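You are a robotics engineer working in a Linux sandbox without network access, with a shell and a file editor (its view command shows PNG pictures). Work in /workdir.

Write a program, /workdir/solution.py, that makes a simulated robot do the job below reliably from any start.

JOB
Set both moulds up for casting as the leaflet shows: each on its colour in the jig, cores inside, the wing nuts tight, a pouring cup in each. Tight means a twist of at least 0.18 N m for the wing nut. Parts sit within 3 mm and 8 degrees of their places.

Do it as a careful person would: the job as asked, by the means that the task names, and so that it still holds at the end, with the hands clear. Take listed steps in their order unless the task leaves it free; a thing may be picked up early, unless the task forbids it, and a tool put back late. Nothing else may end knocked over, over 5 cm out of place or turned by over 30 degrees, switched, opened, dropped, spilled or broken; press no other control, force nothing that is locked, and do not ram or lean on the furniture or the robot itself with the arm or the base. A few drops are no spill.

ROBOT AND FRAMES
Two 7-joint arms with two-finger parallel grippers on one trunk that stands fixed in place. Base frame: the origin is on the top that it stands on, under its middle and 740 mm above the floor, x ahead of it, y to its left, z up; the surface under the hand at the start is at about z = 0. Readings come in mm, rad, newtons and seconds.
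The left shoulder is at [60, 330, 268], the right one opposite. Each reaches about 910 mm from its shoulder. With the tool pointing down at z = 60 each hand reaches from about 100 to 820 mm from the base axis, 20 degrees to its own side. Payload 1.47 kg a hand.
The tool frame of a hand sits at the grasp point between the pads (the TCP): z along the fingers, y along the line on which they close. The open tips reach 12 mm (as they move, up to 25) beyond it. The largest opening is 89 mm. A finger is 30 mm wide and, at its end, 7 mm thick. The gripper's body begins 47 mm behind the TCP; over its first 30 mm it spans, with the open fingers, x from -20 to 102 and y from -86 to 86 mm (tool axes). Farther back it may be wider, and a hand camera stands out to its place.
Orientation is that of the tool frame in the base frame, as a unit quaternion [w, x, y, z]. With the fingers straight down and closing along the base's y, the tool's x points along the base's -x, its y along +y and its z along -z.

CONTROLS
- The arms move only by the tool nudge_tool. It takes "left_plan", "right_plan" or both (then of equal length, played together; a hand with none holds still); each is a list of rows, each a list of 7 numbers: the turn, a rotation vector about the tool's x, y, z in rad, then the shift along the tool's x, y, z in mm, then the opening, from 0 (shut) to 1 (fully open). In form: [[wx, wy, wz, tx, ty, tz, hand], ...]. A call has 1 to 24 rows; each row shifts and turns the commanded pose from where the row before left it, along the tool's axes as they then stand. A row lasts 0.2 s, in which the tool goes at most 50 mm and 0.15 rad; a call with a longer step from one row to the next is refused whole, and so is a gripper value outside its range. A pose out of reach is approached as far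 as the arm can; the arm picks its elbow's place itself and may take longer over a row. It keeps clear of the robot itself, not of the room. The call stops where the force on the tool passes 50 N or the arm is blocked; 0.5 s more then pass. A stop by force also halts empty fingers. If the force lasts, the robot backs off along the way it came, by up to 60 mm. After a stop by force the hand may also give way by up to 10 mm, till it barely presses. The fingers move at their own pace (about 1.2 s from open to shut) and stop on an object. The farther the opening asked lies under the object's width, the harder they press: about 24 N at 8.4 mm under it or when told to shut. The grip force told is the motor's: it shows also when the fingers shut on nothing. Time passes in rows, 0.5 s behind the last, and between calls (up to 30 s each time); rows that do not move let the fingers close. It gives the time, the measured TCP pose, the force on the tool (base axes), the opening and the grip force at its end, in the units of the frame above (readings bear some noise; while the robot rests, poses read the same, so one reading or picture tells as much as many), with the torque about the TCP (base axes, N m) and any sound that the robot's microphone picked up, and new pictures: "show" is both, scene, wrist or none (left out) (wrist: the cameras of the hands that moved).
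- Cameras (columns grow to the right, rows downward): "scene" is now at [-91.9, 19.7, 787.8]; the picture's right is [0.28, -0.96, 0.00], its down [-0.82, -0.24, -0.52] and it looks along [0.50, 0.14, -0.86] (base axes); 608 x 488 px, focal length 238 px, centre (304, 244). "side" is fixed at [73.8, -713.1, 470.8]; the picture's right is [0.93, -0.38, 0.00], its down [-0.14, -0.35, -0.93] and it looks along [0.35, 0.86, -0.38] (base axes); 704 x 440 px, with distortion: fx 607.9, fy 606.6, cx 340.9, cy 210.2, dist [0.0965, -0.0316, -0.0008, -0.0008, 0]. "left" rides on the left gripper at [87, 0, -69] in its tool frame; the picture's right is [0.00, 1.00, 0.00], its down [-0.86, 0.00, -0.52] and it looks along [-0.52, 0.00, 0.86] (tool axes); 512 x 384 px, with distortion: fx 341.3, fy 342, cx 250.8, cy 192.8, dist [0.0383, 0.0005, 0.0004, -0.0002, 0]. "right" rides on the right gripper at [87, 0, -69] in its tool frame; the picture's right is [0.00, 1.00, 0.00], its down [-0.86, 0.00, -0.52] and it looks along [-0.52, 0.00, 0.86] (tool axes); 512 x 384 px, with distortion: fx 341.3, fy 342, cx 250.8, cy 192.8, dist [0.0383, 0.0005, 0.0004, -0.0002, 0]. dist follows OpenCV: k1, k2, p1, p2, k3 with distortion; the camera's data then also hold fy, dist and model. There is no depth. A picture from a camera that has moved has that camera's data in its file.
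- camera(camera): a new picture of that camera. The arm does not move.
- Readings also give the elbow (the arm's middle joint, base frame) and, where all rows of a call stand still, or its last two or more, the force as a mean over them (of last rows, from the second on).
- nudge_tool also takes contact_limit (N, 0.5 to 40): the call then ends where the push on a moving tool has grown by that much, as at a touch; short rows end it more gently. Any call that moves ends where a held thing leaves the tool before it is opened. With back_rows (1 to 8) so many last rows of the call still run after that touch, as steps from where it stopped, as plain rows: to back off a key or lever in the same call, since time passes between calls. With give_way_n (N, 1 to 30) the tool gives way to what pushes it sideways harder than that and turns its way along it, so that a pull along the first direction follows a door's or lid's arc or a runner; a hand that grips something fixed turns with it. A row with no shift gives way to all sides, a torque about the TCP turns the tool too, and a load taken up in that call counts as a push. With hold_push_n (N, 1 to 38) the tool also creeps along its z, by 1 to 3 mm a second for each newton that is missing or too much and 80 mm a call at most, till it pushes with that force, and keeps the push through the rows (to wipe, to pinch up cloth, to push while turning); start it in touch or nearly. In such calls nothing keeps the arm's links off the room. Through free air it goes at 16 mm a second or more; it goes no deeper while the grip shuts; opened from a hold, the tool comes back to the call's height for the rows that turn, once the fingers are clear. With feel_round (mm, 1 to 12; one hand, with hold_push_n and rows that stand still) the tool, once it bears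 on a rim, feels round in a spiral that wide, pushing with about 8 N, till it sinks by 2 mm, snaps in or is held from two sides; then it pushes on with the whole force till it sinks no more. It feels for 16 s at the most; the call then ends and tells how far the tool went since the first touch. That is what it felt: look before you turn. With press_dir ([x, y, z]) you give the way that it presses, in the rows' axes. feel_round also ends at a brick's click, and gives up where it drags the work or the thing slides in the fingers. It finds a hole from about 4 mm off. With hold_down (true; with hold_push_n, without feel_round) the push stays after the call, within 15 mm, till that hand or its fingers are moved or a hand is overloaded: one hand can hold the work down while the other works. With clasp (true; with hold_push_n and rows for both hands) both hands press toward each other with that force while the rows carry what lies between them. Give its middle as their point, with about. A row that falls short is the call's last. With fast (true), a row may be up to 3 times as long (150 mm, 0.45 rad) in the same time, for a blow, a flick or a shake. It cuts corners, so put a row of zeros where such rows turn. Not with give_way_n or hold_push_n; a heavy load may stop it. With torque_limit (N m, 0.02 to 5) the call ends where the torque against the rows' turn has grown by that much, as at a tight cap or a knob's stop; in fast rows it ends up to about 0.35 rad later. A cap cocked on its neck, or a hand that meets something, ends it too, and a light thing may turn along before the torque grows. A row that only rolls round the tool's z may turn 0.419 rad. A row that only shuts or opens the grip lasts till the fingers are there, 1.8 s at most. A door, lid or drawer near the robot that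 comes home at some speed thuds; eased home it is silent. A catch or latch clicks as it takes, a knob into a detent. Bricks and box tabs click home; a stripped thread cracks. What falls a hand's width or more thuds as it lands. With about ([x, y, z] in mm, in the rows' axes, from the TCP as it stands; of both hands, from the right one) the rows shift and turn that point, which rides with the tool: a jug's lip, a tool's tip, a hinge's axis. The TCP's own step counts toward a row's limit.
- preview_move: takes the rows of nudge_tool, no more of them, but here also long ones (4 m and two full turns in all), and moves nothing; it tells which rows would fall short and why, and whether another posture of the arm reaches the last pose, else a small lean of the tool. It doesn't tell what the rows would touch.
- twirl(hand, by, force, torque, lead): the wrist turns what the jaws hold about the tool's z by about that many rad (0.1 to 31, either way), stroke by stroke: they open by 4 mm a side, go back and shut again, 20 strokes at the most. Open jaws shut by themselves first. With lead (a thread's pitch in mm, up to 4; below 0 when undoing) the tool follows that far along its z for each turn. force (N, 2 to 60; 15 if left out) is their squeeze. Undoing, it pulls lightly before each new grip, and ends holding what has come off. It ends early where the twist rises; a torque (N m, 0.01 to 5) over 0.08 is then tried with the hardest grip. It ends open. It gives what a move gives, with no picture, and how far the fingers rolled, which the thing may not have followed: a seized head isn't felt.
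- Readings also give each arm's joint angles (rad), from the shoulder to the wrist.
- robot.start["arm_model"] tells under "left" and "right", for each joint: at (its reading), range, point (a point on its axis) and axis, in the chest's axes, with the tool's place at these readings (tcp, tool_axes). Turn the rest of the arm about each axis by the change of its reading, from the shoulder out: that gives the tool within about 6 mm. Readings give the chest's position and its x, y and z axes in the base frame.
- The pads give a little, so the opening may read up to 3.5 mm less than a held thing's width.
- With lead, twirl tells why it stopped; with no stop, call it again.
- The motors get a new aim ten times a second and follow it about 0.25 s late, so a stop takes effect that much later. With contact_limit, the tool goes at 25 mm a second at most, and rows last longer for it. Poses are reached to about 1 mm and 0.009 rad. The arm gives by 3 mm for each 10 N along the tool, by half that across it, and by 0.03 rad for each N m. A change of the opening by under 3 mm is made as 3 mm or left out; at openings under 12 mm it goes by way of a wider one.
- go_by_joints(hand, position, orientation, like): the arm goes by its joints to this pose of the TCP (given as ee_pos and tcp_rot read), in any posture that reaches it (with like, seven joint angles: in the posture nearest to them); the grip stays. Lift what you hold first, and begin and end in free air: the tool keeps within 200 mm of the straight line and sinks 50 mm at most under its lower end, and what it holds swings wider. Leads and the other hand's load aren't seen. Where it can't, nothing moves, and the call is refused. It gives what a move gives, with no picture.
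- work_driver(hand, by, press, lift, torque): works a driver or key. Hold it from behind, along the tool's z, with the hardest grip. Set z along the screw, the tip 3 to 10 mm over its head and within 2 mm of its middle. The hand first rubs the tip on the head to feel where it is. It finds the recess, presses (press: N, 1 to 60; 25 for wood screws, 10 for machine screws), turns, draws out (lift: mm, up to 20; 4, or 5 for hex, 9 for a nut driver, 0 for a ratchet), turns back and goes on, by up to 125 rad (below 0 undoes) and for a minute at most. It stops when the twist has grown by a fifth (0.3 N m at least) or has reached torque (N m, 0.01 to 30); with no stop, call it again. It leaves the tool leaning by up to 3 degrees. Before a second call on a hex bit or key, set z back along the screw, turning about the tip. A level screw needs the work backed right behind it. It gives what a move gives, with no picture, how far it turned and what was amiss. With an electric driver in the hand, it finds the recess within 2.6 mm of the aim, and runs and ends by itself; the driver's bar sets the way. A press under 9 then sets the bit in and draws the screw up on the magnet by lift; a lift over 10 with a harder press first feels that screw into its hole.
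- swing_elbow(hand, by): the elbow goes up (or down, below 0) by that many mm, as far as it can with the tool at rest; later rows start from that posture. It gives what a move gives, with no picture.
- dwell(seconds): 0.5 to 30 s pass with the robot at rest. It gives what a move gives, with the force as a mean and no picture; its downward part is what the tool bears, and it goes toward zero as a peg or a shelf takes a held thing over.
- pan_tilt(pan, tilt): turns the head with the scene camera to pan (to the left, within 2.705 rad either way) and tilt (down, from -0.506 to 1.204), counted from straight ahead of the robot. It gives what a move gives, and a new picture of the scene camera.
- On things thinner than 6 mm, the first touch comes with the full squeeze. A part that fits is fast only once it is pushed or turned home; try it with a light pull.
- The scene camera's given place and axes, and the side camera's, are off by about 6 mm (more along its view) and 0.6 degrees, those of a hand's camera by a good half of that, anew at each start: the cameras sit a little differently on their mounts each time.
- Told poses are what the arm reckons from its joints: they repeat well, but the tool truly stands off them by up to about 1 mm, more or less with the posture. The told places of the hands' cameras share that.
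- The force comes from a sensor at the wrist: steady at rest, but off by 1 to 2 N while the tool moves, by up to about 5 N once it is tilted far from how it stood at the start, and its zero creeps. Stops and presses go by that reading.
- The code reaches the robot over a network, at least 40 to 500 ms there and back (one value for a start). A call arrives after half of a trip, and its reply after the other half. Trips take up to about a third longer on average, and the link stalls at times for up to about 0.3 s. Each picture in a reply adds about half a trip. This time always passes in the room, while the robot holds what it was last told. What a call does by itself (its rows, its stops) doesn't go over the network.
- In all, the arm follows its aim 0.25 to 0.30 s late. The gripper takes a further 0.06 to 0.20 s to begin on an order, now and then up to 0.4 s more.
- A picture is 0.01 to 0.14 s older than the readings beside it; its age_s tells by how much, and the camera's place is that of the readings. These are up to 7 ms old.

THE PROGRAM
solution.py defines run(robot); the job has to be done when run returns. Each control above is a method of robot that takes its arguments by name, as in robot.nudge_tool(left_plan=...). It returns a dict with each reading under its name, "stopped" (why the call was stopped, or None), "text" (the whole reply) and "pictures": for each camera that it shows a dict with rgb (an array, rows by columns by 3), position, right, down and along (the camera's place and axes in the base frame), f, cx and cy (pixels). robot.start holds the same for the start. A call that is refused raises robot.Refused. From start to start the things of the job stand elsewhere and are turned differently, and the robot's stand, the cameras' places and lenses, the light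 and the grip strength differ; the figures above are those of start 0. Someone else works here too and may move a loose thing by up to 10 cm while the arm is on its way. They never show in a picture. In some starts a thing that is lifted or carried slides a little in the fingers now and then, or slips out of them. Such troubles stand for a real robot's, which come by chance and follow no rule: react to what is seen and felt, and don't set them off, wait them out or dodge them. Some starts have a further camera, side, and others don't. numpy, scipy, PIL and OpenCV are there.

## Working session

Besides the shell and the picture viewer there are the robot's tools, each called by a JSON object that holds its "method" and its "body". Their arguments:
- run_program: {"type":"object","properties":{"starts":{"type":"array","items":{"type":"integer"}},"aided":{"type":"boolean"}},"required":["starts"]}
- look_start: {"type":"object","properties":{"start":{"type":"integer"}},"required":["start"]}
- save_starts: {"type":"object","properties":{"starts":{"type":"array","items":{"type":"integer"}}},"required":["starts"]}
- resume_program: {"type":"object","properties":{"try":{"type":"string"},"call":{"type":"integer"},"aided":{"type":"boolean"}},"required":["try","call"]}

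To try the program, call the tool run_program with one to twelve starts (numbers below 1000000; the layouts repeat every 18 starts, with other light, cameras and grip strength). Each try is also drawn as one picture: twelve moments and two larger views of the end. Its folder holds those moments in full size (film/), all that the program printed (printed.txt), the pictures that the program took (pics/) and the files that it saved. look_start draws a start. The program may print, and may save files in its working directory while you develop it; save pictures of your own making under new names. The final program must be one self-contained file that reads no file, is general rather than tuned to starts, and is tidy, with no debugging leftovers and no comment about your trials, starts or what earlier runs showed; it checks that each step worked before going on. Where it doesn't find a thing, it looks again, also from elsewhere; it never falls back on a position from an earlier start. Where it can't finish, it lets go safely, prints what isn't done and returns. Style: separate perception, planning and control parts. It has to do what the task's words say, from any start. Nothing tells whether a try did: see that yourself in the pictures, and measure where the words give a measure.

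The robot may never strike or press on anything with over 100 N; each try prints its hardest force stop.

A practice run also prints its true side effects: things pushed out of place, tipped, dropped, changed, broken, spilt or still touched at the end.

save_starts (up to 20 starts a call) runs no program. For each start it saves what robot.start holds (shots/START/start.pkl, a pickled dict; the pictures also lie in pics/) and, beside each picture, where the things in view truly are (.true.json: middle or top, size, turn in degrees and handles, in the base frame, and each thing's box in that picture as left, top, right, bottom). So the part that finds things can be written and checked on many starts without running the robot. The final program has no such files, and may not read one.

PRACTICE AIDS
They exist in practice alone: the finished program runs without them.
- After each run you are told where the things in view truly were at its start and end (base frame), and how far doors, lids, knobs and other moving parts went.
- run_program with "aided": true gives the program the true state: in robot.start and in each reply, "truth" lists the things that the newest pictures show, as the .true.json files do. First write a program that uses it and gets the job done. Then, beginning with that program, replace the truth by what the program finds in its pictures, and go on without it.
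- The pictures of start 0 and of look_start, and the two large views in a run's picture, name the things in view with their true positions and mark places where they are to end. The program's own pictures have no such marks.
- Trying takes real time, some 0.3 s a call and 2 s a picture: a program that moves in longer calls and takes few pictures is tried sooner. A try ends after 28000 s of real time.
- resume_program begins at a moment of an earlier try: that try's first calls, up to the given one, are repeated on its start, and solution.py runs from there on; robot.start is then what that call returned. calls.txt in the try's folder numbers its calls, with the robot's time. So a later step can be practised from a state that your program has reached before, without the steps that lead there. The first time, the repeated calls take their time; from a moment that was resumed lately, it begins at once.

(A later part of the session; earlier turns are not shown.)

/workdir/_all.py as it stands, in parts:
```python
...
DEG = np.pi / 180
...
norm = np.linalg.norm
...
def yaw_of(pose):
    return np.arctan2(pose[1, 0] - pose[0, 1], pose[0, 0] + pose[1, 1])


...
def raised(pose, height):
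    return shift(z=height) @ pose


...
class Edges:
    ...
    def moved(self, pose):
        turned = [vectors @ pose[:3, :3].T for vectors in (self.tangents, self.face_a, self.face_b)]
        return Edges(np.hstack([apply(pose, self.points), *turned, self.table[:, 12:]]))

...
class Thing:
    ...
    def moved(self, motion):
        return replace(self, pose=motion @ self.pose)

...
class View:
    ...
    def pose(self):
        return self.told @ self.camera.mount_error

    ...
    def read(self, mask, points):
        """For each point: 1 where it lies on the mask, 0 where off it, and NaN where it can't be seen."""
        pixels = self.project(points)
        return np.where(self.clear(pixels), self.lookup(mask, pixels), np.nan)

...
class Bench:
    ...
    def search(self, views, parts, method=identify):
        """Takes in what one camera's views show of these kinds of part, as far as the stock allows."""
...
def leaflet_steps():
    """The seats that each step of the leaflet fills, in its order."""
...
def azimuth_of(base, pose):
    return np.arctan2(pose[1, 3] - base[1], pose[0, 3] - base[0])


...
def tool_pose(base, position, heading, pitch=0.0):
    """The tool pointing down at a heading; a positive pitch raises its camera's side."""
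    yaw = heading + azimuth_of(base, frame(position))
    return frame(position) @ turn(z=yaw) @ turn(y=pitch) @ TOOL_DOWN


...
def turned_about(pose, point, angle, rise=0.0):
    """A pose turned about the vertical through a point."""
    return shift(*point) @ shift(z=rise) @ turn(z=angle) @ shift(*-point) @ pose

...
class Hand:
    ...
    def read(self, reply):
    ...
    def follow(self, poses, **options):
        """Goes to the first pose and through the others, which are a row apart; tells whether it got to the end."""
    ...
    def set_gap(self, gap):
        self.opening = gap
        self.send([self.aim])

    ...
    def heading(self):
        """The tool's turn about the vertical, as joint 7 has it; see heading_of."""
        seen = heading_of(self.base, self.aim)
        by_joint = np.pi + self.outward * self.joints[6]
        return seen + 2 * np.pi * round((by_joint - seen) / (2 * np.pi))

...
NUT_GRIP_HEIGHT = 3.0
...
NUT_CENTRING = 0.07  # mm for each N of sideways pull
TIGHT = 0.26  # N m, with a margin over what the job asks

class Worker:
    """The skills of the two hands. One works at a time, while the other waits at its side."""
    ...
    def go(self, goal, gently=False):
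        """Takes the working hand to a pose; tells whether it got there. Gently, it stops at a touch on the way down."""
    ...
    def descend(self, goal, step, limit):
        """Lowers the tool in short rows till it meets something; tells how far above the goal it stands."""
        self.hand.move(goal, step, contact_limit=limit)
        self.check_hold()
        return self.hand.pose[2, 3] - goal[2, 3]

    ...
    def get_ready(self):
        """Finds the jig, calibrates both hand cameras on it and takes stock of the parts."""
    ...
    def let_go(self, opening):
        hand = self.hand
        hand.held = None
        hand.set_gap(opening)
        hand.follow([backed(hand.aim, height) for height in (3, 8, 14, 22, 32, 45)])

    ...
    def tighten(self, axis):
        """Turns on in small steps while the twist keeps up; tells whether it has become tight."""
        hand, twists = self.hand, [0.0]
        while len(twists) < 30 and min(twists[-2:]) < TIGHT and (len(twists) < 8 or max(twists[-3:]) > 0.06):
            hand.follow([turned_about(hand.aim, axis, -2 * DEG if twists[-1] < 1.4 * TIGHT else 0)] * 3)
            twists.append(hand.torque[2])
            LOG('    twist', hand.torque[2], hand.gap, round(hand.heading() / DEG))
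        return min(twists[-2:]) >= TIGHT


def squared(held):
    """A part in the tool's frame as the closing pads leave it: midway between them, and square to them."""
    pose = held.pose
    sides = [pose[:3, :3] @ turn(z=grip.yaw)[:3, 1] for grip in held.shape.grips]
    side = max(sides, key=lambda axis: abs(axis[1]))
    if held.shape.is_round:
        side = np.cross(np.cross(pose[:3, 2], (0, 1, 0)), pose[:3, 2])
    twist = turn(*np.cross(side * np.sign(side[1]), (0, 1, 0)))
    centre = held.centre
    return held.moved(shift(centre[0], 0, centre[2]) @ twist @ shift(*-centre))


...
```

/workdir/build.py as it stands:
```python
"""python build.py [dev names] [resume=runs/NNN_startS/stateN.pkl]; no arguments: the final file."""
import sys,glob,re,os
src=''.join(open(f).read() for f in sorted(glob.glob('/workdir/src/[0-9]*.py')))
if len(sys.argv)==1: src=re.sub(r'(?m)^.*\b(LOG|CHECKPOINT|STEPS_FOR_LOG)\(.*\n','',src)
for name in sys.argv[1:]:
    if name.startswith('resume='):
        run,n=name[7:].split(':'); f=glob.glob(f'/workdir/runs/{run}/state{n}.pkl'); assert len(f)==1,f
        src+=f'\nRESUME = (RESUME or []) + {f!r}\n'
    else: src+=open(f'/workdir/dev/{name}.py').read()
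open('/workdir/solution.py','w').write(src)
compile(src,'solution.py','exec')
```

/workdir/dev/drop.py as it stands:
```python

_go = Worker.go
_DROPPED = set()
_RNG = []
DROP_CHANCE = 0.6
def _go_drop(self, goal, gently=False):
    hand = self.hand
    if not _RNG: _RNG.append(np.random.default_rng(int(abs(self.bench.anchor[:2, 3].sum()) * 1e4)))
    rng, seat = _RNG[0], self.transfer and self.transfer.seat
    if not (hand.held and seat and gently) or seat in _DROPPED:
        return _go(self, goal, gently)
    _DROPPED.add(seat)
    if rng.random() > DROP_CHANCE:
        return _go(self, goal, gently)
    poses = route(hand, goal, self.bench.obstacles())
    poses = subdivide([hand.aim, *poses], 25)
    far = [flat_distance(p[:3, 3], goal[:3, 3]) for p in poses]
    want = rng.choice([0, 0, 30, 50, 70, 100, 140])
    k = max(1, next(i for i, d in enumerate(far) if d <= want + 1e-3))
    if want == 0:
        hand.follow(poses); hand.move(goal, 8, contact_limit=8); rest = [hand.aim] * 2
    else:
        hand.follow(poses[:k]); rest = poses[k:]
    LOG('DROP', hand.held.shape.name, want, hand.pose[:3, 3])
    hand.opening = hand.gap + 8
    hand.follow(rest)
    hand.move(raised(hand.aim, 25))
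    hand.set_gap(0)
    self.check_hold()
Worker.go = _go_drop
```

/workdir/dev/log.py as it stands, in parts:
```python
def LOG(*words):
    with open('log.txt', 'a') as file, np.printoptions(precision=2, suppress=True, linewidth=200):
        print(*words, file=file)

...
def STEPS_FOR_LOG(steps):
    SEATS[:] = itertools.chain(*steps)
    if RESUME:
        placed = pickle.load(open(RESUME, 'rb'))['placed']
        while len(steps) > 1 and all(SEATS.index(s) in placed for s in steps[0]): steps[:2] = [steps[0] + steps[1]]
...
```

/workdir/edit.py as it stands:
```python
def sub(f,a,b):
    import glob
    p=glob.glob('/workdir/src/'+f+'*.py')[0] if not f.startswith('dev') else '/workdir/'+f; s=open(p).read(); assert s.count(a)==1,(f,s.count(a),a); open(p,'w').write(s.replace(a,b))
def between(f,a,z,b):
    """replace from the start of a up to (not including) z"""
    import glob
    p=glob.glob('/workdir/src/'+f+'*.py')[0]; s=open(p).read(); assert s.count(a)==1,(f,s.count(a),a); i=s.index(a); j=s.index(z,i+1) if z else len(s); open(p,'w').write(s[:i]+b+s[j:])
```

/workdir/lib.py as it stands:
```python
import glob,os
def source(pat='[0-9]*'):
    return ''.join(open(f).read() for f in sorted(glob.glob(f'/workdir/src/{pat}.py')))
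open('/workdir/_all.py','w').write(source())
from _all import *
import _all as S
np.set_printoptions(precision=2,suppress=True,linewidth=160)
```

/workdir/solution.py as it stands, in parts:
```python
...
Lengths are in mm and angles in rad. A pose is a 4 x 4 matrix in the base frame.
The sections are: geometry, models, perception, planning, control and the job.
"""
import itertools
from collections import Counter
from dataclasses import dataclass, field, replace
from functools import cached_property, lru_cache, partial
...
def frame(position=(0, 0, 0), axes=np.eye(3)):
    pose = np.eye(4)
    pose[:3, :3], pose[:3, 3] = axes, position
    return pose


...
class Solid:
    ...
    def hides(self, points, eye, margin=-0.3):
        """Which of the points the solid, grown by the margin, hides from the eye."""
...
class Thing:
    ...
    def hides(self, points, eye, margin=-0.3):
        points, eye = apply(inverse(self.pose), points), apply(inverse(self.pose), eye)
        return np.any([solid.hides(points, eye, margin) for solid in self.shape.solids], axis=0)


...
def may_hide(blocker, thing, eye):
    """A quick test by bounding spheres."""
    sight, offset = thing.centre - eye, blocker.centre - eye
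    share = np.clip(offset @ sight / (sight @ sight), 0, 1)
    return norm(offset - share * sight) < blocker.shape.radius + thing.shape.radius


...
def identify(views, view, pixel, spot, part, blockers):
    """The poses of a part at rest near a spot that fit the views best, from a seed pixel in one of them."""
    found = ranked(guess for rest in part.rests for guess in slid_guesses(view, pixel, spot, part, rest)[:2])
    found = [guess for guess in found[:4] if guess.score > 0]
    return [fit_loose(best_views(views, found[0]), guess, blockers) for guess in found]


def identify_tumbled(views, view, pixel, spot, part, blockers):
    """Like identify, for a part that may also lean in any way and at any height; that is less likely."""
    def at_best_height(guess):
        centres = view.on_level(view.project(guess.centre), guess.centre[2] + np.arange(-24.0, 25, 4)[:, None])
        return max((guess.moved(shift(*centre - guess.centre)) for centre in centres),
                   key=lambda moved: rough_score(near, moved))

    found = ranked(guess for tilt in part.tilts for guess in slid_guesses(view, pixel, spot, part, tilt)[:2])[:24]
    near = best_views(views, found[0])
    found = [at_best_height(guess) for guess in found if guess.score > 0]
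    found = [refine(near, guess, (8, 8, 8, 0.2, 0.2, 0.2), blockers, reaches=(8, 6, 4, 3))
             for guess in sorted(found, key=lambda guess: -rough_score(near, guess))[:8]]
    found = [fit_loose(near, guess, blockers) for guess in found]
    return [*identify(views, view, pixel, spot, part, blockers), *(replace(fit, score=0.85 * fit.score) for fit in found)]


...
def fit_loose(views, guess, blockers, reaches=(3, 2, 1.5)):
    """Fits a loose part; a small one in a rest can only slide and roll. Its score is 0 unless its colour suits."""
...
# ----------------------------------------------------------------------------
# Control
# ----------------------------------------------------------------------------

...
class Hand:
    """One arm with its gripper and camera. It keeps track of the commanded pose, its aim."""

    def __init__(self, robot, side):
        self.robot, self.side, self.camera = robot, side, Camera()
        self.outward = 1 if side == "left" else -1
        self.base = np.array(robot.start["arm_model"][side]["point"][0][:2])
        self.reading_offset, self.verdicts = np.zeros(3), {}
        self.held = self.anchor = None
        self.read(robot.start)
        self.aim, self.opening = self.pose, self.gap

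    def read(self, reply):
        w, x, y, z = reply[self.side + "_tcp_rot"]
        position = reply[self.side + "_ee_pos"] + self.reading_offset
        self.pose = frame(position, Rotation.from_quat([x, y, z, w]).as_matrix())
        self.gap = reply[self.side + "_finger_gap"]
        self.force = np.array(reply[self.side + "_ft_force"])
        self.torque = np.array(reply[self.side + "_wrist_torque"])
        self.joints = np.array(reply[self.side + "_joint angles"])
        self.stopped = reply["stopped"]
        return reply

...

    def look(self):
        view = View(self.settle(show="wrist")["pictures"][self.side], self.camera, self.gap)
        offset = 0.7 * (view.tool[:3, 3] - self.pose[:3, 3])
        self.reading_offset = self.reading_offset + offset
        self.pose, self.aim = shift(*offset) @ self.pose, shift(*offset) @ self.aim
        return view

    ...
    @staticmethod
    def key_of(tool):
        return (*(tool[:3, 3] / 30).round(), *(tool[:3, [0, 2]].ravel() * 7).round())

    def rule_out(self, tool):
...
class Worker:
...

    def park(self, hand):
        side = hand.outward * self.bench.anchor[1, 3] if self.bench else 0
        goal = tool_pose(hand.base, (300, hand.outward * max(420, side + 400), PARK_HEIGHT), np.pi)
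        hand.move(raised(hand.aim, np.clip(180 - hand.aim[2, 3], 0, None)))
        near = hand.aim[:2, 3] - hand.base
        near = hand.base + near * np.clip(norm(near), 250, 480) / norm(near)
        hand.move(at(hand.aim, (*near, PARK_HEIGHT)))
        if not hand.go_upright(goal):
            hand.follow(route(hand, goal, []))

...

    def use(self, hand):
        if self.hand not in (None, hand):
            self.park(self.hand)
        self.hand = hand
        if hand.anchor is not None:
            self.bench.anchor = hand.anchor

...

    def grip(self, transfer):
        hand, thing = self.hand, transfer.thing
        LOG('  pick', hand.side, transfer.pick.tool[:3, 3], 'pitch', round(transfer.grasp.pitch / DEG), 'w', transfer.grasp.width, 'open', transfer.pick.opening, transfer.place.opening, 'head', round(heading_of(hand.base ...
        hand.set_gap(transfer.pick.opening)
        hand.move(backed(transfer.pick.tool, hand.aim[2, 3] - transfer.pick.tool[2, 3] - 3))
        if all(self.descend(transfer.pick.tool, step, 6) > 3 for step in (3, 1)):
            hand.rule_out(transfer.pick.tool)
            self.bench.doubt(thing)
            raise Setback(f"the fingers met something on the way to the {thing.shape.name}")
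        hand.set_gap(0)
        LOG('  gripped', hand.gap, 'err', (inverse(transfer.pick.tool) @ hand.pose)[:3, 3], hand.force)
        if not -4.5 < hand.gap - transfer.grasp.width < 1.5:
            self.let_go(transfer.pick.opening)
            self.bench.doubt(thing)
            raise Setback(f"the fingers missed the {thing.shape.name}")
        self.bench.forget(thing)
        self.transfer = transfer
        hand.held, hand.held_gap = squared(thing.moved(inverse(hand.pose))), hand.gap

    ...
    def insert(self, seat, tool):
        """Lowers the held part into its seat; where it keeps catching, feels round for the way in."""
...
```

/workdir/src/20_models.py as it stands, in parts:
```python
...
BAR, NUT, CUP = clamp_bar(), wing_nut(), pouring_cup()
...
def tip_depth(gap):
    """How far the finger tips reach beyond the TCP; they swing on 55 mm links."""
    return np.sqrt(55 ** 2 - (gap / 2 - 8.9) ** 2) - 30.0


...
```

{"method": "resume_program", "body": {"try": "038_start58", "call": 499}}

```text
start 58: the program ran to its end; ended at 1200 s after 174 calls; force stops 0; side effects: none; picture: runs/039_start58/film.png
truly, at the start (base frame, mm): lower green mould half middle [233.0, 186.0, 22.0], turned -11.0 degrees; upper green mould half middle [191.0, 295.0, 19.0], turned -84.0 degrees; small brass core middle [427.0, -67.0, 19.0], turned 167.0 degrees; lower pink mould half middle [254.0, -134.0, 22.0], turned -70.0 degrees; upper pink mould half middle [285.0, -245.0, 19.0], turned -90.0 degrees; large brass core middle [434.0, -236.0, 19.0], turned 105.0 degrees; clamp bar middle [477.0, 83.0, 14.0], turned -85.0 degrees; pouring cup middle [397.0, 348.0, 30.0], turned 83.0 degrees; pouring cup middle [383.0, -309.0, 30.0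], turned 170.0 degrees; wing nut middle [193.0, 370.0, 20.0], turned 5.0 degrees; wing nut middle [284.0, -355.0, 20.0], turned -73.0 degrees; casting leaflet middle [625.0, 34.0, 133.0], turned -91.0 degrees; casting jig middle [320.0, 20.0, 44.0], turned -90.0 degrees; black project board middle [345.0, 20.0, 11.0], turned -90.0 degrees
truly, at the end (base frame, mm): lower green mould half middle [321.0, 56.0, 36.0], turned 90.0 degrees; upper green mould half middle [321.0, 56.0, 53.0], turned -90.0 degrees; small brass core middle [302.0, 56.0, 45.0], turned -74.0 degrees; lower pink mould half middle [321.0, -16.0, 36.0], turned -90.0 degrees; upper pink mould half middle [321.0, -15.0, 53.0], turned -90.0 degrees; large brass core middle [320.0, -16.0, 45.0], turned 117.0 degrees; clamp bar middle [321.0, 20.0, 68.0], turned -90.0 degrees; pouring cup middle [320.0, 56.0, 78.0], turned 58.0 degrees; pouring cup middle [320.0, -15.0, 78.0], turned -142.0 degrees; wing nut middle [320.0, -70.0, 84.0], turned -111.0 degrees; wing nut middle [321.0, 110.0, 84.0], turned -175.0 degrees; blue t-shirt middle [497.0, 573.0, 44.0], its own corners (two of the hem, then the upper outer ends) [[489.0, 667.0, 3.0], [515.0, 563.0, 2.0], [369.0, 654.0, 12.0], [557.0, 642.0, 1.0]], the middle of its top edge [466.0, 463.0, 5.0], 12% lying open
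```

```bash
cd /workdir; ./lg 039 150 | grep -v 'jig \[\|seated\|stroke\|twist' | head -32
```

```text
== 039_start58
@499 t=867 SEAT wing nut
  found [('wing nut', 294, 279, 16, 117, 91), ('wing nut', 403, 323, 17, 66, 19), ('wing nut', 330, 132, 137, 94, 4), ('wing nut', 302, 105, 75, 72, 4
  confirm wing nut [294.59 278.85  16.57] moved [ 0.27 -0.39  0.57] lean 97 ratio 0.5 col 0.54 56
  confirm wing nut [294.77 278.95  16.01] moved [ 0.18  0.1  -0.56] lean 122 ratio 0.41 col 0.81 105
  pick left [286.49 266.85  34.64] pitch -68 w 38 open 56 47.0 head 251 109 cost 10.2 2.8 3.9
  gripped 38.0 err [ 0.1   0.47 -0.34] [ 0.  -0.6  0.7]
  held [-0.16  0.11  0.44] [ 0.9  -2.41  0.39] ratio 0.46 58 [50, 57, 35, 50, 57]
  put down [426.17 219.82  22.23] 34 True
@540 t=969 SEAT wing nut
  confirm wing nut [426.46 213.25  19.5 ] moved [ 0.28 -0.72  0.  ] lean 0 ratio 0.65 col 0.72 112
  confirm wing nut [426.45 213.33  19.51] moved [-0.01  0.08  0.  ] lean 0 ratio 0.6 col 0.79 228
  pick left [426.46 213.32  36.25] pitch 0 w 17.4 open 35.4 26.4 head 196 177 cost 0.0 0.4 0.4
  gripped 16.8 err [-0.6  -0.13  0.33] [0.  0.2 0. ]
  held [-0.83  0.32  0.44] [ 0.09 -0.74 -0.13] ratio 0.53 100 [89, 88, 89, 90, 60]
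  insert off [ 0.55 -0.28] height -0.1 [-1.9  1.4  4.8] False
  started 1.204931098019813 [-1.6  1.5  4.9] 0.0 None
@613 t=1109 SEAT review
@613 t=1109 SEAT pouring cup
  confirm pouring cup [397.39 348.03  29.53] moved [ 0.29 -0.14  0.03] lean 0 ratio 0.75 col 0.97 207
  confirm pouring cup [397.4  348.17  29.64] moved [0.01 0.14 0.12] lean 0 ratio 0.66 col 0.77 403
  pick left [397.42 348.16  65.18] pitch 0 w 32 open 50 41.0 head 156 181 cost 0.0 0.1 0.0
  gripped 28.8 err [ 0.05 -0.33 -0.07] [ 0.2 -0.1  0.8]
  held [ 0.93 -0.02 -0.93] [ 0.24  0.16 -0.68] ratio 0.59 172 [173, 174, 173, 174, 174]
  insert off [ 0.8  -0.68] height -0.0 [-1.   0.9  4.4] False
@638 t=1149 SEAT pouring cup
  confirm pouring cup [ 382.99 -308.54   29.54] moved [ 0.73 -0.18  0.04] lean 0 ratio 0.8 col 0.87 234
  confirm pouring cup [ 382.98 -308.74   29.61] moved [-0.01 -0.19  0.07] lean 0 ratio 0.75 col 0.77 492
  pick right [ 383.01 -308.74   65.15] pitch 0 w 32 open 50 41.0 head 172 174 cost 0.0 0.0 0.0
  gripped 29.2 err [0.56 0.07 0.19] [-0.1  0.7  0.2]
  held [ 0.52  0.42 -0.29] [-0.44  0.08 -1.34] ratio 0.61 180 [180, 180, 179, 180, 180]
  insert off [ 0.51 -0.05] height -0.36 [-1.3 -1.1  3.8] False
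```

```bash
cd /workdir; python build.py log short; cat > chk.py <<'EOF'
"""chk.py RUNPREFIX: short account of each try's log"""
import sys,glob,re
for d in sorted(glob.glob(f'/workdir/runs/{sys.argv[1]}*')):
    L=open(d+'/log.txt').read().split('\n'); print('==',d.split('/')[-1])
    at=''
    for l in L:
        if l.startswith('@'): at=l.split()[0]
        if re.match('SETBACK|DROP|  push |  put down|  detour|  felt|  go fell|Traceback|\w*Error',l): print('  ',at,l[:120])
    tw=[float(L[i].split()[1]) for i in range(len(L)-1) if L[i].startswith('    twist') and not L[i+1].startswith('    twist')]
    ins=[float(re.search('height (\S+)',l)[1]) for l in L if 'insert off' in l]
    print('   twists',tw,'inserts',len(ins),'caught',sum(h>2 for h in ins))
EOF
python chk.py 038_start[56][1-6]; python chk.py 038_start71
```

```text
== 038_start54
   twists [0.33, 0.28] inserts 13 caught 1
== 038_start62
   twists [0.29, 0.31] inserts 14 caught 2
== 038_start66
   @508 SETBACK the pouring cup isn't where it was
   twists [0.5, 0.42] inserts 12 caught 0
== 038_start71
   @195   felt [-1.28 -1.75 -1.11] [-0.5  1.5  0. ] stopped in row 2 (right hand): it sank and bears again, or is held from two 
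   @395   put down [393.05 271.22  19.26] 0 True
   twists [0.39, 0.28] inserts 14 caught 3/workdir/chk.py:8: SyntaxWarning: invalid escape sequence '\w'
  if re.match('SETBACK|DROP|  push |  put down|  detour|  felt|  go fell|Traceback|\w*Error',l): print('  ',at,l[:120])
/workdir/chk.py:10: SyntaxWarning: invalid escape sequence '\S'
  ins=[float(re.search('height (\S+)',l)[1]) for l in L if 'insert off' in l]
/workdir/chk.py:8: SyntaxWarning: invalid escape sequence '\w'
  if re.match('SETBACK|DROP|  push |  put down|  detour|  felt|  go fell|Traceback|\w*Error',l): print('  ',at,l[:120])
/workdir/chk.py:10: SyntaxWarning: invalid escape sequence '\S'
  ins=[float(re.search('height (\S+)',l)[1]) for l in L if 'insert off' in l]
```

{"method": "run_program", "body": {"starts": [63,64,67,69,70]}}

```text
start 63: the program ran to its end; ended at 997 s after 553 calls; force stops 0; side effects: none; picture: runs/040_start63/film.png
truly, at the start (base frame, mm): lower green mould half middle [222.0, -23.0, 22.0], turned -9.0 degrees; upper green mould half middle [210.0, 308.0, 19.0], turned -37.0 degrees; small brass core middle [350.0, 168.0, 19.0], turned -123.0 degrees; small brass core middle [449.0, 288.0, 19.0], turned 34.0 degrees; lower pink mould half middle [285.0, -155.0, 22.0], turned -90.0 degrees; upper pink mould half middle [285.0, -245.0, 19.0], turned -90.0 degrees; large brass core middle [377.0, -224.0, 19.0], turned 125.0 degrees; clamp bar middle [489.0, 74.0, 14.0], turned 89.0 degrees; pouring cup middle [456.0, 372.0, 30.0], turned -177.0 degrees; pouring cup middle [390.0, -147.0, 30.0], turned -41.0 degrees; wing nut middle [285.0, 365.0, 20.0], turned -90.0 degrees; wing nut middle [456.0, -314.0, 20.0], turned 179.0 degrees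; casting leaflet middle [630.0, 20.0, 133.0], turned -90.0 degrees; casting jig middle [320.0, 20.0, 44.0], turned -90.0 degrees; black project board middle [345.0, 20.0, 11.0], turned -90.0 degrees
truly, at the end (base frame, mm): lower green mould half middle [321.0, 56.0, 36.0], turned -90.0 degrees; upper green mould half middle [321.0, 56.0, 53.0], turned -90.0 degrees; small brass core middle [340.0, 56.0, 45.0], turned -156.0 degrees; small brass core middle [302.0, 56.0, 45.0], turned 28.0 degrees; lower pink mould half middle [321.0, -16.0, 36.0], turned -90.0 degrees; upper pink mould half middle [320.0, -16.0, 53.0], turned -90.0 degrees; large brass core middle [321.0, -16.0, 45.0], turned -179.0 degrees; clamp bar middle [321.0, 20.0, 68.0], turned 90.0 degrees; pouring cup middle [320.0, -16.0, 78.0], turned 130.0 degrees; pouring cup middle [320.0, 56.0, 78.0], turned 5.0 degrees; wing nut middle [321.0, 110.0, 84.0], turned -94.0 degrees; wing nut middle [320.0, -70.0, 84.0], turned -10.0 degrees; blue t-shirt middle [497.0, 573.0, 44.0], its own corners (two of the hem, then the upper outer ends) [[489.0, 667.0, 3.0], [515.0, 563.0, 2.0], [369.0, 654.0, 12.0], [557.0, 642.0, 1.0]], the middle of its top edge [466.0, 463.0, 5.0], 12% lying open
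Setback: the wing nut isn't where it was.

start 64: the program ran to its end; ended at 1133 s after 594 calls; force stops 0; side effects: none; picture: runs/040_start64/film.png
truly, at the start (base frame, mm): lower green mould half middle [238.0, 187.0, 22.0], turned -77.0 degrees; upper green mould half middle [202.0, 306.0, 19.0], turned -63.0 degrees; small brass core middle [419.0, 250.0, 19.0], turned -72.0 degrees; small brass core middle [362.0, 166.0, 19.0], turned 33.0 degrees; lower pink mould half middle [285.0, -155.0, 22.0], turned -90.0 degrees; upper pink mould half middle [274.0, -242.0, 19.0], turned 33.0 degrees; large brass core middle [282.0, -343.0, 19.0], turned -2.0 degrees; clamp bar middle [484.0, 71.0, 14.0], turned -95.0 degrees; pouring cup middle [339.0, 414.0, 30.0], turned 14.0 degrees; pouring cup middle [452.0, -131.0, 30.0], turned -83.0 degrees; wing nut middle [285.0, 302.0, 20.0], turned -127.0 degrees; wing nut middle [353.0, -362.0, 20.0], turned 91.0 degrees; casting jig middle [320.0, 20.0, 44.0], turned -90.0 degrees; black project board middle [345.0, 20.0, 11.0], turned -90.0 degrees; casting leaflet middle [630.0, 20.0, 133.0], turned -90.0 degrees
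truly, at the end (base frame, mm): lower green mould half middle [321.0, 56.0, 36.0], turned -90.0 degrees; upper green mould half middle [320.0, 56.0, 53.0], turned -90.0 degrees; small brass core middle [302.0, 56.0, 45.0], turned -82.0 degrees; small brass core middle [340.0, 56.0, 45.0], turned -5.0 degrees; lower pink mould half middle [321.0, -15.0, 36.0], turned -90.0 degrees; upper pink mould half middle [320.0, -15.0, 53.0], turned 90.0 degrees; large brass core middle [321.0, -15.0, 45.0], turned 57.0 degrees; clamp bar middle [321.0, 21.0, 68.0], turned -90.0 degrees; pouring cup middle [320.0, -15.0, 78.0], turned -58.0 degrees; pouring cup middle [321.0, 57.0, 78.0], turned -10.0 degrees; wing nut middle [320.0, 110.0, 84.0], turned -97.0 degrees; wing nut middle [320.0, -70.0, 84.0], turned -9.0 degrees; blue t-shirt middle [497.0, 573.0, 44.0], its own corners (two of the hem, then the upper outer ends) [[489.0, 667.0, 3.0], [515.0, 563.0, 2.0], [369.0, 654.0, 12.0], [557.0, 642.0, 1.0]], the middle of its top edge [466.0, 463.0, 5.0], 12% lying open
Setback: the lower pink mould half isn't where it was.
Setback: the wing nut slipped out of the fingers.

start 67: the program ran to its end; ended at 926 s after 522 calls; force stops 0; side effects: none; picture: runs/040_start67/film.png
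truly, at the start (base frame, mm): lower green mould half middle [279.0, 319.0, 22.0], turned 94.0 degrees; upper green mould half middle [285.0, 385.0, 19.0], turned -90.0 degrees; small brass core middle [430.0, 230.0, 19.0], turned -72.0 degrees; small brass core middle [356.0, 311.0, 19.0], turned -137.0 degrees; lower pink mould half middle [269.0, -35.0, 22.0], turned -100.0 degrees; upper pink mould half middle [285.0, -145.0, 19.0], turned -90.0 degrees; large brass core middle [279.0, -276.0, 19.0], turned -92.0 degrees; clamp bar middle [482.0, 99.0, 14.0], turned -87.0 degrees; pouring cup middle [458.0, 434.0, 30.0], turned -96.0 degrees; pouring cup middle [485.0, -81.0, 30.0], turned -114.0 degrees; wing nut middle [233.0, 475.0, 20.0], turned 47.0 degrees; wing nut middle [390.0, -238.0, 20.0], turned -102.0 degrees; casting jig middle [320.0, 120.0, 44.0], turned -90.0 degrees; black project board middle [345.0, 120.0, 11.0], turned -90.0 degrees; casting leaflet middle [630.0, 120.0, 133.0], turned -90.0 degrees; blue t-shirt middle [498.0, 673.0, 44.0], its own corners (two of the hem, then the upper outer ends) [[490.0, 767.0, 3.0], [516.0, 663.0, 2.0], [369.0, 754.0, 12.0], [557.0, 742.0, 1.0]], the middle of its top edge [466.0, 563.0, 5.0], 12% lying open
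truly, at the end (base frame, mm): lower green mould half middle [321.0, 156.0, 36.0], turned 90.0 degrees; upper green mould half middle [321.0, 156.0, 53.0], turned -90.0 degrees; small brass core middle [340.0, 156.0, 45.0], turned -104.0 degrees; small brass core middle [303.0, 157.0, 45.0], turned -147.0 degrees; lower pink mould half middle [320.0, 84.0, 36.0], turned -90.0 degrees; upper pink mould half middle [320.0, 84.0, 53.0], turned -90.0 degrees; large brass core middle [320.0, 84.0, 45.0], turned -25.0 degrees; clamp bar middle [321.0, 120.0, 68.0], turned -90.0 degrees; pouring cup middle [321.0, 84.0, 78.0], turned -166.0 degrees; pouring cup middle [321.0, 156.0, 78.0], turned -56.0 degrees; wing nut middle [321.0, 210.0, 84.0], turned 102.0 degrees; wing nut middle [320.0, 30.0, 84.0], turned -5.0 degrees; blue t-shirt middle [498.0, 673.0, 44.0], its own corners (two of the hem, then the upper outer ends) [[490.0, 767.0, 3.0], [516.0, 663.0, 2.0], [369.0, 754.0, 12.0], [557.0, 742.0, 1.0]], the middle of its top edge [466.0, 563.0, 5.0], 12% lying open

start 69: the program ran to its end; ended at 1157 s after 548 calls; force stops 0; side effects: none; picture: runs/040_start69/film.png
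truly, at the start (base frame, mm): lower green mould half middle [234.0, 97.0, 22.0], turned 76.0 degrees; upper green mould half middle [189.0, 224.0, 19.0], turned 121.0 degrees; small brass core middle [492.0, -142.0, 19.0], turned -6.0 degrees; small brass core middle [302.0, 98.0, 19.0], turned 14.0 degrees; lower pink mould half middle [285.0, -255.0, 22.0], turned -90.0 degrees; upper pink mould half middle [285.0, -345.0, 19.0], turned -90.0 degrees; large brass core middle [414.0, -309.0, 19.0], turned -25.0 degrees; clamp bar middle [428.0, -99.0, 14.0], turned -90.0 degrees; pouring cup middle [444.0, 291.0, 30.0], turned -43.0 degrees; pouring cup middle [424.0, -487.0, 21.0], turned 155.0 degrees; wing nut middle [285.0, 191.0, 20.0], turned -36.0 degrees; wing nut middle [452.0, -387.0, 20.0], turned 64.0 degrees; casting leaflet middle [630.0, -80.0, 133.0], turned -90.0 degrees; black project board middle [345.0, -80.0, 11.0], turned -90.0 degrees; casting jig middle [320.0, -80.0, 44.0], turned -90.0 degrees
truly, at the end (base frame, mm): lower green mould half middle [320.0, -43.0, 36.0], turned 90.0 degrees; upper green mould half middle [320.0, -43.0, 53.0], turned 90.0 degrees; small brass core middle [301.0, -43.0, 45.0], turned 58.0 degrees; small brass core middle [339.0, -43.0, 45.0], turned 103.0 degrees; lower pink mould half middle [320.0, -115.0, 36.0], turned -90.0 degrees; upper pink mould half middle [320.0, -115.0, 53.0], turned -90.0 degrees; large brass core middle [320.0, -115.0, 45.0], turned -8.0 degrees; clamp bar middle [320.0, -79.0, 68.0], turned -90.0 degrees; pouring cup middle [320.0, -43.0, 78.0], turned -113.0 degrees; pouring cup middle [320.0, -115.0, 78.0], turned -130.0 degrees; wing nut middle [320.0, 11.0, 84.0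], turned 71.0 degrees; wing nut middle [320.0, -169.0, 84.0], turned 153.0 degrees; blue t-shirt middle [497.0, 473.0, 44.0], its own corners (two of the hem, then the upper outer ends) [[489.0, 567.0, 3.0], [516.0, 463.0, 2.0], [369.0, 554.0, 12.0], [557.0, 542.0, 1.0]], the middle of its top edge [466.0, 363.0, 5.0], 12% lying open
Setback: the wing nut isn't where it was.

start 70: the program ran to its end; ended at 1202 s after 639 calls; force stops 0; side effects: none; picture: runs/040_start70/film.png
truly, at the start (base frame, mm): lower green mould half middle [255.0, 280.0, 22.0], turned -89.0 degrees; upper green mould half middle [189.0, 444.0, 19.0], turned -29.0 degrees; small brass core middle [447.0, 260.0, 19.0], turned -42.0 degrees; small brass core middle [439.0, 292.0, 19.0], turned 76.0 degrees; lower pink mould half middle [265.0, -42.0, 22.0], turned -127.0 degrees; upper pink mould half middle [285.0, -145.0, 19.0], turned -90.0 degrees; large brass core middle [413.0, -144.0, 19.0], turned 157.0 degrees; clamp bar middle [445.0, 120.0, 14.0], turned -90.0 degrees; pouring cup middle [362.0, 491.0, 30.0], turned 51.0 degrees; pouring cup middle [342.0, -241.0, 30.0], turned 141.0 degrees; wing nut middle [269.0, 401.0, 20.0], turned -106.0 degrees; wing nut middle [444.0, -81.0, 20.0], turned -43.0 degrees; casting leaflet middle [630.0, 120.0, 133.0], turned -90.0 degrees; casting jig middle [320.0, 120.0, 44.0], turned -90.0 degrees; black project board middle [345.0, 120.0, 11.0], turned -90.0 degrees
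truly, at the end (base frame, mm): lower green mould half middle [321.0, 156.0, 36.0], turned -90.0 degrees; upper green mould half middle [322.0, 156.0, 53.0], turned -91.0 degrees; small brass core middle [341.0, 156.0, 45.0], turned -32.0 degrees; small brass core middle [303.0, 156.0, 45.0], turned 69.0 degrees; lower pink mould half middle [321.0, 84.0, 36.0], turned -90.0 degrees; upper pink mould half middle [321.0, 84.0, 53.0], turned 90.0 degrees; large brass core middle [321.0, 84.0, 45.0], turned 143.0 degrees; clamp bar middle [321.0, 120.0, 68.0], turned -91.0 degrees; pouring cup middle [321.0, 156.0, 78.0], turned 9.0 degrees; pouring cup middle [320.0, 84.0, 78.0], turned -155.0 degrees; wing nut middle [321.0, 210.0, 84.0], turned -77.0 degrees; wing nut middle [320.0, 30.0, 84.0], turned 79.0 degrees; blue t-shirt middle [497.0, 673.0, 44.0], its own corners (two of the hem, then the upper outer ends) [[489.0, 767.0, 3.0], [515.0, 663.0, 2.0], [368.0, 754.0, 12.0], [557.0, 742.0, 1.0]], the middle of its top edge [465.0, 563.0, 5.0], 12% lying open
Setback: the lower green mould half isn't where it was.
Setback: the upper pink mould half slipped out of the fingers.
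Setback: the upper pink mould half slipped out of the fingers.
```

```bash
cd /workdir; python -W ignore chk.py 040; grep -h -A6 'pick.*w 48' runs/040_start70/log.txt | grep -B3 -A1 'fell short' | cut -c1-150
```

```text
== 040_start63
   @315 SETBACK the wing nut isn't where it was
   twists [0.33, 0.33] inserts 12 caught 0
== 040_start64
   @117 SETBACK the lower pink mould half isn't where it was
   @425   go fell short right [319.78 -69.59 114.48] [ 330.71 -166.12  121.44] stopped in row 5 (right hand): the held thing lef
   @425 SETBACK the wing nut slipped out of the fingers
   twists [0.38, 0.26] inserts 12 caught 0
== 040_start67
   twists [0.26, 0.31] inserts 13 caught 0
== 040_start69
   @294 SETBACK the wing nut isn't where it was
   twists [0.46, 0.26] inserts 13 caught 1
== 040_start70
   @89 SETBACK the lower green mould half isn't where it was
   @275   go fell short left [321.1   83.45  92.42] [306.75  -6.39 124.94] stopped in row 7 (left hand): the held thing left the
   @275 SETBACK the upper pink mould half slipped out of the fingers
   @291   go fell short left [320.58  83.38  88.47] [319.68  83.55 122.42] stopped in row 7 (left hand): the held thing left the
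   @291 SETBACK the upper pink mould half slipped out of the fingers
   @323   put down [446.03 319.06  19.07] 0 True
   twists [0.37, 0.27] inserts 12 caught 0
--
  pick left [ 285.47 -145.84   40.1 ] pitch 0 w 48 open 66 57.0 head 245 224 cost 0.0 1.5 0.1
  gripped 46.4 err [ 0.19  0.15 -0.14] [-0.3 -0.2  0.9]
  go fell short left [321.1   83.45  92.42] [306.75  -6.39 124.94] stopped in row 7 (left hand): the held thing left the tool; the commanded pose is n
SETBACK the upper pink mould half slipped out of the fingers
--
--
  pick left [296.28 -82.13  37.09] pitch 0 w 48 open 66 57.0 head 240 224 cost 0.0 0.7 0.1
  gripped 46.4 err [ 0.5   0.42 -0.03] [ 0.  -0.4  0.1]
  go fell short left [320.58  83.38  88.47] [319.68  83.55 122.42] stopped in row 7 (left hand): the held thing left the tool; the commanded pose is n
SETBACK the upper pink mould half slipped out of the fingers
```

```bash
cd /workdir; grep '^@' runs/040_start67/log.txt | tail -6; grep -A0 'twist' runs/040_start67/log.txt | awk '{printf "%s ",$2}'; cat > dev/probe.py <<'EOF'

def run(robot):
    worker, steps = Worker(robot), leaflet_steps()
    STEPS_FOR_LOG(steps)
    worker.get_ready(); bench, hand = worker.bench, worker.hand
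    for seat in [s for s in bench.placed if s.part is NUT]:
        nut = bench.placed[seat].moved(bench.jig_pose); axis = nut.pose[:3, 3]
        wings = (yaw_of(nut.pose) - azimuth_of(hand.base, nut.pose) - np.pi / 2) % np.pi + np.pi / 2
        tool = tool_pose(hand.base, axis + (0, 0, NUT_GRIP_HEIGHT + tip_depth(16.8)), wings)
        hand.set_gap(30); worker.go(raised(tool, 30)); worker.descend(tool, 3, 6); hand.set_gap(0)
        def true():
            r = robot.camera(camera=hand.side)
            return [t for t in r['truth'] if t['name'] == 'wing nut' and norm(np.subtract(t.get('middle') or t.get('position') or t.get('at') or axis, axis)[:2]) < 20]
        print('nut', axis.round(), 'gap', hand.gap, true()[:1])
        out = []
        for i in range(14):
            hand.follow([turned_about(hand.aim, axis, -1 * DEG)] * 3)
            t = true()
            out.append((round(float(hand.torque[2]), 2), [v for k, v in t[0].items() if 'turn' in k]))
            if hand.torque[2] > 0.4: break
        print(out)
        worker.let_go(30)
EOF
python build.py log probe resume=040_start67:$(grep '^@' runs/040_start67/log.txt | tail -3 | head -1 | cut -d' ' -f1 | tr -d @)
```

```text
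@306 t=530 SEAT wing nut
@380 t=676 SEAT wing nut
@463 t=836 SEAT review
@463 t=836 SEAT pouring cup
@487 t=871 SEAT pouring cup
@514 t=915 SEAT review
0.1 0.13 0.13 0.14 0.15 0.12 0.14 0.14 0.17 0.17 0.17 0.27 0.26  0.08 0.1 0.02 0.1 0.1 0.13 0.15 0.16 0.15 0.12 0.15 0.19 0.22 0.26 0.25 0.41 0.16 0.31 0.31 
```

{"method": "resume_program", "body": {"try": "040_start67", "call": 463, "aided": true}}

```text
start 67: the program ran to its end; ended at 886 s after 46 calls; force stops 0; side effects: none; picture: runs/041_start67/film.png
truly, at the start (base frame, mm): lower green mould half middle [279.0, 319.0, 22.0], turned 94.0 degrees; upper green mould half middle [285.0, 385.0, 19.0], turned -90.0 degrees; small brass core middle [430.0, 230.0, 19.0], turned -72.0 degrees; small brass core middle [356.0, 311.0, 19.0], turned -137.0 degrees; lower pink mould half middle [269.0, -35.0, 22.0], turned -100.0 degrees; upper pink mould half middle [285.0, -145.0, 19.0], turned -90.0 degrees; large brass core middle [279.0, -276.0, 19.0], turned -92.0 degrees; clamp bar middle [482.0, 99.0, 14.0], turned -87.0 degrees; pouring cup middle [458.0, 434.0, 30.0], turned -96.0 degrees; pouring cup middle [485.0, -81.0, 30.0], turned -114.0 degrees; wing nut middle [233.0, 475.0, 20.0], turned 47.0 degrees; wing nut middle [390.0, -238.0, 20.0], turned -102.0 degrees; casting jig middle [320.0, 120.0, 44.0], turned -90.0 degrees; black project board middle [345.0, 120.0, 11.0], turned -90.0 degrees; casting leaflet middle [630.0, 120.0, 133.0], turned -90.0 degrees; blue t-shirt middle [498.0, 673.0, 44.0], its own corners (two of the hem, then the upper outer ends) [[490.0, 767.0, 3.0], [516.0, 663.0, 2.0], [369.0, 754.0, 12.0], [557.0, 742.0, 1.0]], the middle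 of its top edge [466.0, 563.0, 5.0], 12% lying open
truly, at the end (base frame, mm): lower green mould half middle [321.0, 156.0, 36.0], turned 90.0 degrees; upper green mould half middle [321.0, 156.0, 53.0], turned -90.0 degrees; small brass core middle [340.0, 156.0, 45.0], turned -104.0 degrees; small brass core middle [303.0, 156.0, 45.0], turned -147.0 degrees; lower pink mould half middle [320.0, 84.0, 36.0], turned -91.0 degrees; upper pink mould half middle [320.0, 84.0, 53.0], turned -91.0 degrees; large brass core middle [320.0, 84.0, 45.0], turned -25.0 degrees; clamp bar middle [321.0, 120.0, 68.0], turned -91.0 degrees; pouring cup middle [458.0, 434.0, 30.0], turned -96.0 degrees; pouring cup middle [485.0, -81.0, 30.0], turned -114.0 degrees; wing nut middle [321.0, 210.0, 84.0], turned 94.0 degrees; wing nut middle [320.0, 30.0, 84.0], turned -7.0 degrees; casting jig middle [320.0, 120.0, 44.0], turned -90.0 degrees; black project board middle [345.0, 120.0, 11.0], turned -90.0 degrees; casting leaflet middle [630.0, 120.0, 133.0], turned -90.0 degrees; blue t-shirt middle [498.0, 673.0, 44.0], its own corners (two of the hem, then the upper outer ends) [[490.0, 767.0, 3.0], [516.0, 663.0, 2.0], [369.0, 754.0, 12.0], [557.0, 742.0, 1.0]], the middle of its top edge [466.0, 563.0, 5.0], 12% lying open
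nut [321. 210.  73.] gap 16.8 [{'name': 'wing nut', 'centre': [321.0, 210.0, 84.0], 'size': [38.0, 18.0, 21.0], 'yaw': 102.0, 'tilt': 0, 'foot_top_z': [73.0, 94.0]}]
[(0.16, []), (0.28, []), (0.23, []), (0.24, []), (0.3, []), (0.33, []), (0.37, []), (0.34, []), (0.38, []), (0.39, []), (0.41, [])]
nut [320.  30.  73.] gap 16.8 [{'name': 'wing nut', 'centre': [321.0, 210.0, 84.0], 'size': [38.0, 18.0, 21.0], 'yaw': 94.0, 'tilt': 0, 'foot_top_z': [73.0, 94.0]}]
[(0.34, []), (0.4, []), (0.4, []), (0.44, [])]
```

```bash
cd /workdir; for f in runs/040_start6[349]/log.txt runs/038_start{54,66,71}/log.txt; do awk '/twist/{printf "%d ",$2*100; p=1; next} p{print ""; p=0}' $f; done; cat > /tmp/e7.py <<'EOF'
from edit import *
between('55','        hand, twists = self.hand, [0.0]','\n\ndef squared','''        hand, twists = self.hand, [0.0, 0.0]
        while len(twists) < 40 and np.median(twists[-3:]) < TIGHT and (len(twists) < 9 or max(twists[-3:]) > 0.06):
            hand.follow([turned_about(hand.aim, axis, -2 * DEG if twists[-1] < 1.3 * TIGHT else 0)] * 3)
            twists.append(hand.torque[2])
            LOG('    twist', hand.torque[2], hand.gap, round(hand.heading() / DEG))
        return np.median(twists[-3:]) >= TIGHT
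''')
sub('55','TIGHT = 0.26 ','TIGHT = 0.32 ')
EOF
PYTHONPATH=. python /tmp/e7.py
```

```text
11 12 14 11 13 14 19 24 23 26 33 
9 9 9 9 8 12 18 14 18 21 32 33 
3 4 9 10 12 12 11 15 12 12 13 16 17 23 18 32 38 
10 10 7 10 11 14 14 11 12 16 18 21 30 26 
10 11 15 16 15 16 14 15 15 20 22 25 36 25 32 46 
10 11 13 13 11 15 15 14 15 14 16 17 18 26 25 25 46 24 40 26 
12 13 10 14 17 14 17 14 16 19 22 28 23 31 33 
10 9 11 15 13 18 17 16 17 21 27 25 20 25 27 28 
9 8 11 10 8 12 13 10 14 16 20 20 25 38 14 17 34 50 
9 4 4 9 11 8 13 14 11 11 14 20 24 23 17 32 42 
9 14 16 16 25 24 32 39 
8 18 27 24 32 28 
```

```bash
cd /workdir; python build.py; wc -l solution.py; awk 'length>120{print FILENAME": "FNR": "length": "$0}' solution.py | cut -c1-175; python - <<'EOF'
import ast,re,collections
s=open('/workdir/solution.py').read(); t=ast.parse(s)
words=collections.Counter(re.findall(r'\w+',s))
names=[n.name for n in ast.walk(t) if isinstance(n,(ast.FunctionDef,ast.ClassDef))]+[n.id for n in ast.walk(t) if isinstance(n,ast.Name) and isinstance(n.ctx,ast.Store)]+[n.attr for n in ast.walk(t) if isinstance(n,ast.Attribute) and isinstance(n.ctx,ast.Store)]+[a.asname or a.name for n in ast.walk(t) if isinstance(n,(ast.Import,ast.ImportFrom)) for a in n.names]
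print('unused',[n for n in set(names) if words[n]<2])
for f in ast.walk(t):
    if isinstance(f,ast.FunctionDef):
        st={n.id for n in ast.walk(f) if isinstance(n,ast.Name) and isinstance(n.ctx,ast.Store)}|{a.arg for a in f.args.args}; ld={n.id for n in ast.walk(f) if isinstance(n,ast.Name) and isinstance(n.ctx,ast.Load)}
        if st-ld-{'_','self'}: print(f.name,st-ld-{'_','self'})
L=s.split('\n')
for i,l in enumerate(L):
    if re.match(r'(def |class |@|# ---)',l) and not L[i-1].startswith(('@','#')) and not (L[i-1]==L[i-2]=='' and L[i-3]!=''): print('blank',i+1,l[:50])
print('no doc',[f.name for f in ast.walk(t) if isinstance(f,ast.FunctionDef) and not ast.get_docstring(f) and f.end_lineno-f.lineno>7])
EOF
```

```text
2093 solution.py
solution.py: 837: 121:         in_front = [other for other in blockers if may_hide(other, thing, view.eye) and other.hides(top, view.eye).any()]
solution.py: 880: 122:     return [*identify(views, view, pixel, spot, part, blockers), *(replace(fit, score=0.85 * fit.score) for fit in found)]
unused ['__getitem__', '__len__']
blank 251 # ------------------------------------------------
blank 713 def blobs(mask, least_area):
blank 744 def board_grey(views, jig):
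blank 1137 # ------------------------------------------------
blank 1446 # ------------------------------------------------
blank 1574 class Setback(Exception):
no doc ['mould_half', 'run', 'edges', '__init__', 'project', '__init__', 'read', 'park', 'grip']
```

```bash
cd /workdir; cat > /tmp/e8.py <<'EOF'
from edit import *
import glob
def head(f,title):
    p=glob.glob(f'/workdir/src/{f}*.py')[0]; s=open(p).read().lstrip('\n')
    open(p,'w').write('# '+'-'*76+f'\n# {title}\n# '+'-'*76+'\n\n'+('\n' if s.startswith(('def','class')) else '')+s)
head('35','Perception: finding the jig, the furniture and the loose parts')
head('38','Perception: close views, and what is known of the work place')
head('55','Control: the skills of the two hands')
sub('50','# Control\n','# Control: one arm\n')
sub('36','''        in_front = [other for other in blockers if may_hide(other, thing, view.eye) and other.hides(top, view.eye).any()]
''','''        in_front = [other for other in blockers
                    if may_hide(other, thing, view.eye) and other.hides(top, view.eye).any()]
''')
sub('36','''    found = [fit_loose(near, guess, blockers) for guess in found]
    return [*identify(views, view, pixel, spot, part, blockers), *(replace(fit, score=0.85 * fit.score) for fit in found)]
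''','''    found = [replace(fit, score=0.85 * fit.score) for guess in found for fit in [fit_loose(near, guess, blockers)]]
    return identify(views, view, pixel, spot, part, blockers) + found
''')
sub('50','''        self.held = self.anchor = None
''','''        self.held = self.held_gap = self.anchor = None
        self.arrived = True
''')
sub('50','''    """One arm with its gripper and camera. It keeps track of the commanded pose, its aim."""''','''    """One arm with its gripper and camera. It keeps track of the commanded pose, its aim, and of the
    part that it holds, in the tool's frame."""''')
sub('50','''    def read(self, reply):
''','''    def read(self, reply):
        """Takes this arm's readings from a reply."""
''')
sub('50','''    def look(self):
''','''    def look(self):
        """A view at rest. The camera's place is told more finely than the tool's, so it trims that reading."""
''')
sub('50','''    def key_of(tool):
''','''    def key_of(tool):
        """What poses that are alike to the arm have in common."""
''')
sub('55','''    def park(self, hand):
''','''    def park(self, hand):
        """Takes a hand up and out to its side."""
''')
sub('55','''    def use(self, hand):
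''','''    def use(self, hand):
        """Makes a hand the working one."""
''')
sub('55','''    def grip(self, transfer):
''','''    def grip(self, transfer):
        """Lowers the fingers round a part, shuts them, and checks by their gap that they hold it."""
''')
sub('60','''def run(robot):
''','''def run(robot):
    """Does the leaflet's steps in their order, takes the hands clear, and prints what isn't done."""
''')
sub('00','The sections are: geometry, models, perception, planning, control and the job.','''The sections are: geometry, models, perception, planning, control and the job.

Both hand cameras are calibrated on the jig and then survey the bench. Each part is fitted again from close by,
taken, sighted between the fingers, lowered into its seat by touch, and looked at once it is let go.
A part that has been moved, has slipped or has fallen over is looked for, and set upright if need be.''')
s=open('build.py').read()
s=s.replace("src=''.join(open(f).read() for f in sorted(glob.glob('/workdir/src/[0-9]*.py')))","src='\\n\\n\\n'.join(open(f).read().strip('\\n') for f in sorted(glob.glob('/workdir/src/[0-9]*.py')))+'\\n'")
open('build.py','w').write(s)
s=open('lib.py').read().replace("''.join(open","'\\n'.join(open"); open('lib.py','w').write(s)
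EOF
PYTHONPATH=. python /tmp/e8.py; python build.py; awk 'length>120{print FNR": "length}' solution.py; grep -n -i 'LOG\b\|CHECKPOINT\|start[0-9]\|trial\|debug' solution.py; cp solution.py final_v1.py; sed -i 's/^DROP_CHANCE = 0.6/DROP_CHANCE = 0.5/' dev/drop.py; python build.py log drop; python -c "import sys; sys.path.insert(0,'/workdir'); import solution"
```

```text
523:        red, green, blue = np.moveaxis(np.log(self.smooth * self.camera.grey.mean() / self.camera.grey + 4), 2, 0)
528:                "paper": grey & (green > np.log(self.camera.grey.mean()) + 0.35), "blue": cool - warm > 0.25}
538:        logs = np.log(cv2.GaussianBlur(self.smooth, (0, 0), 0.6) + 15)
731:    return np.log((colours[..., 0] + 8) / (colours[..., 1] + 8))
```

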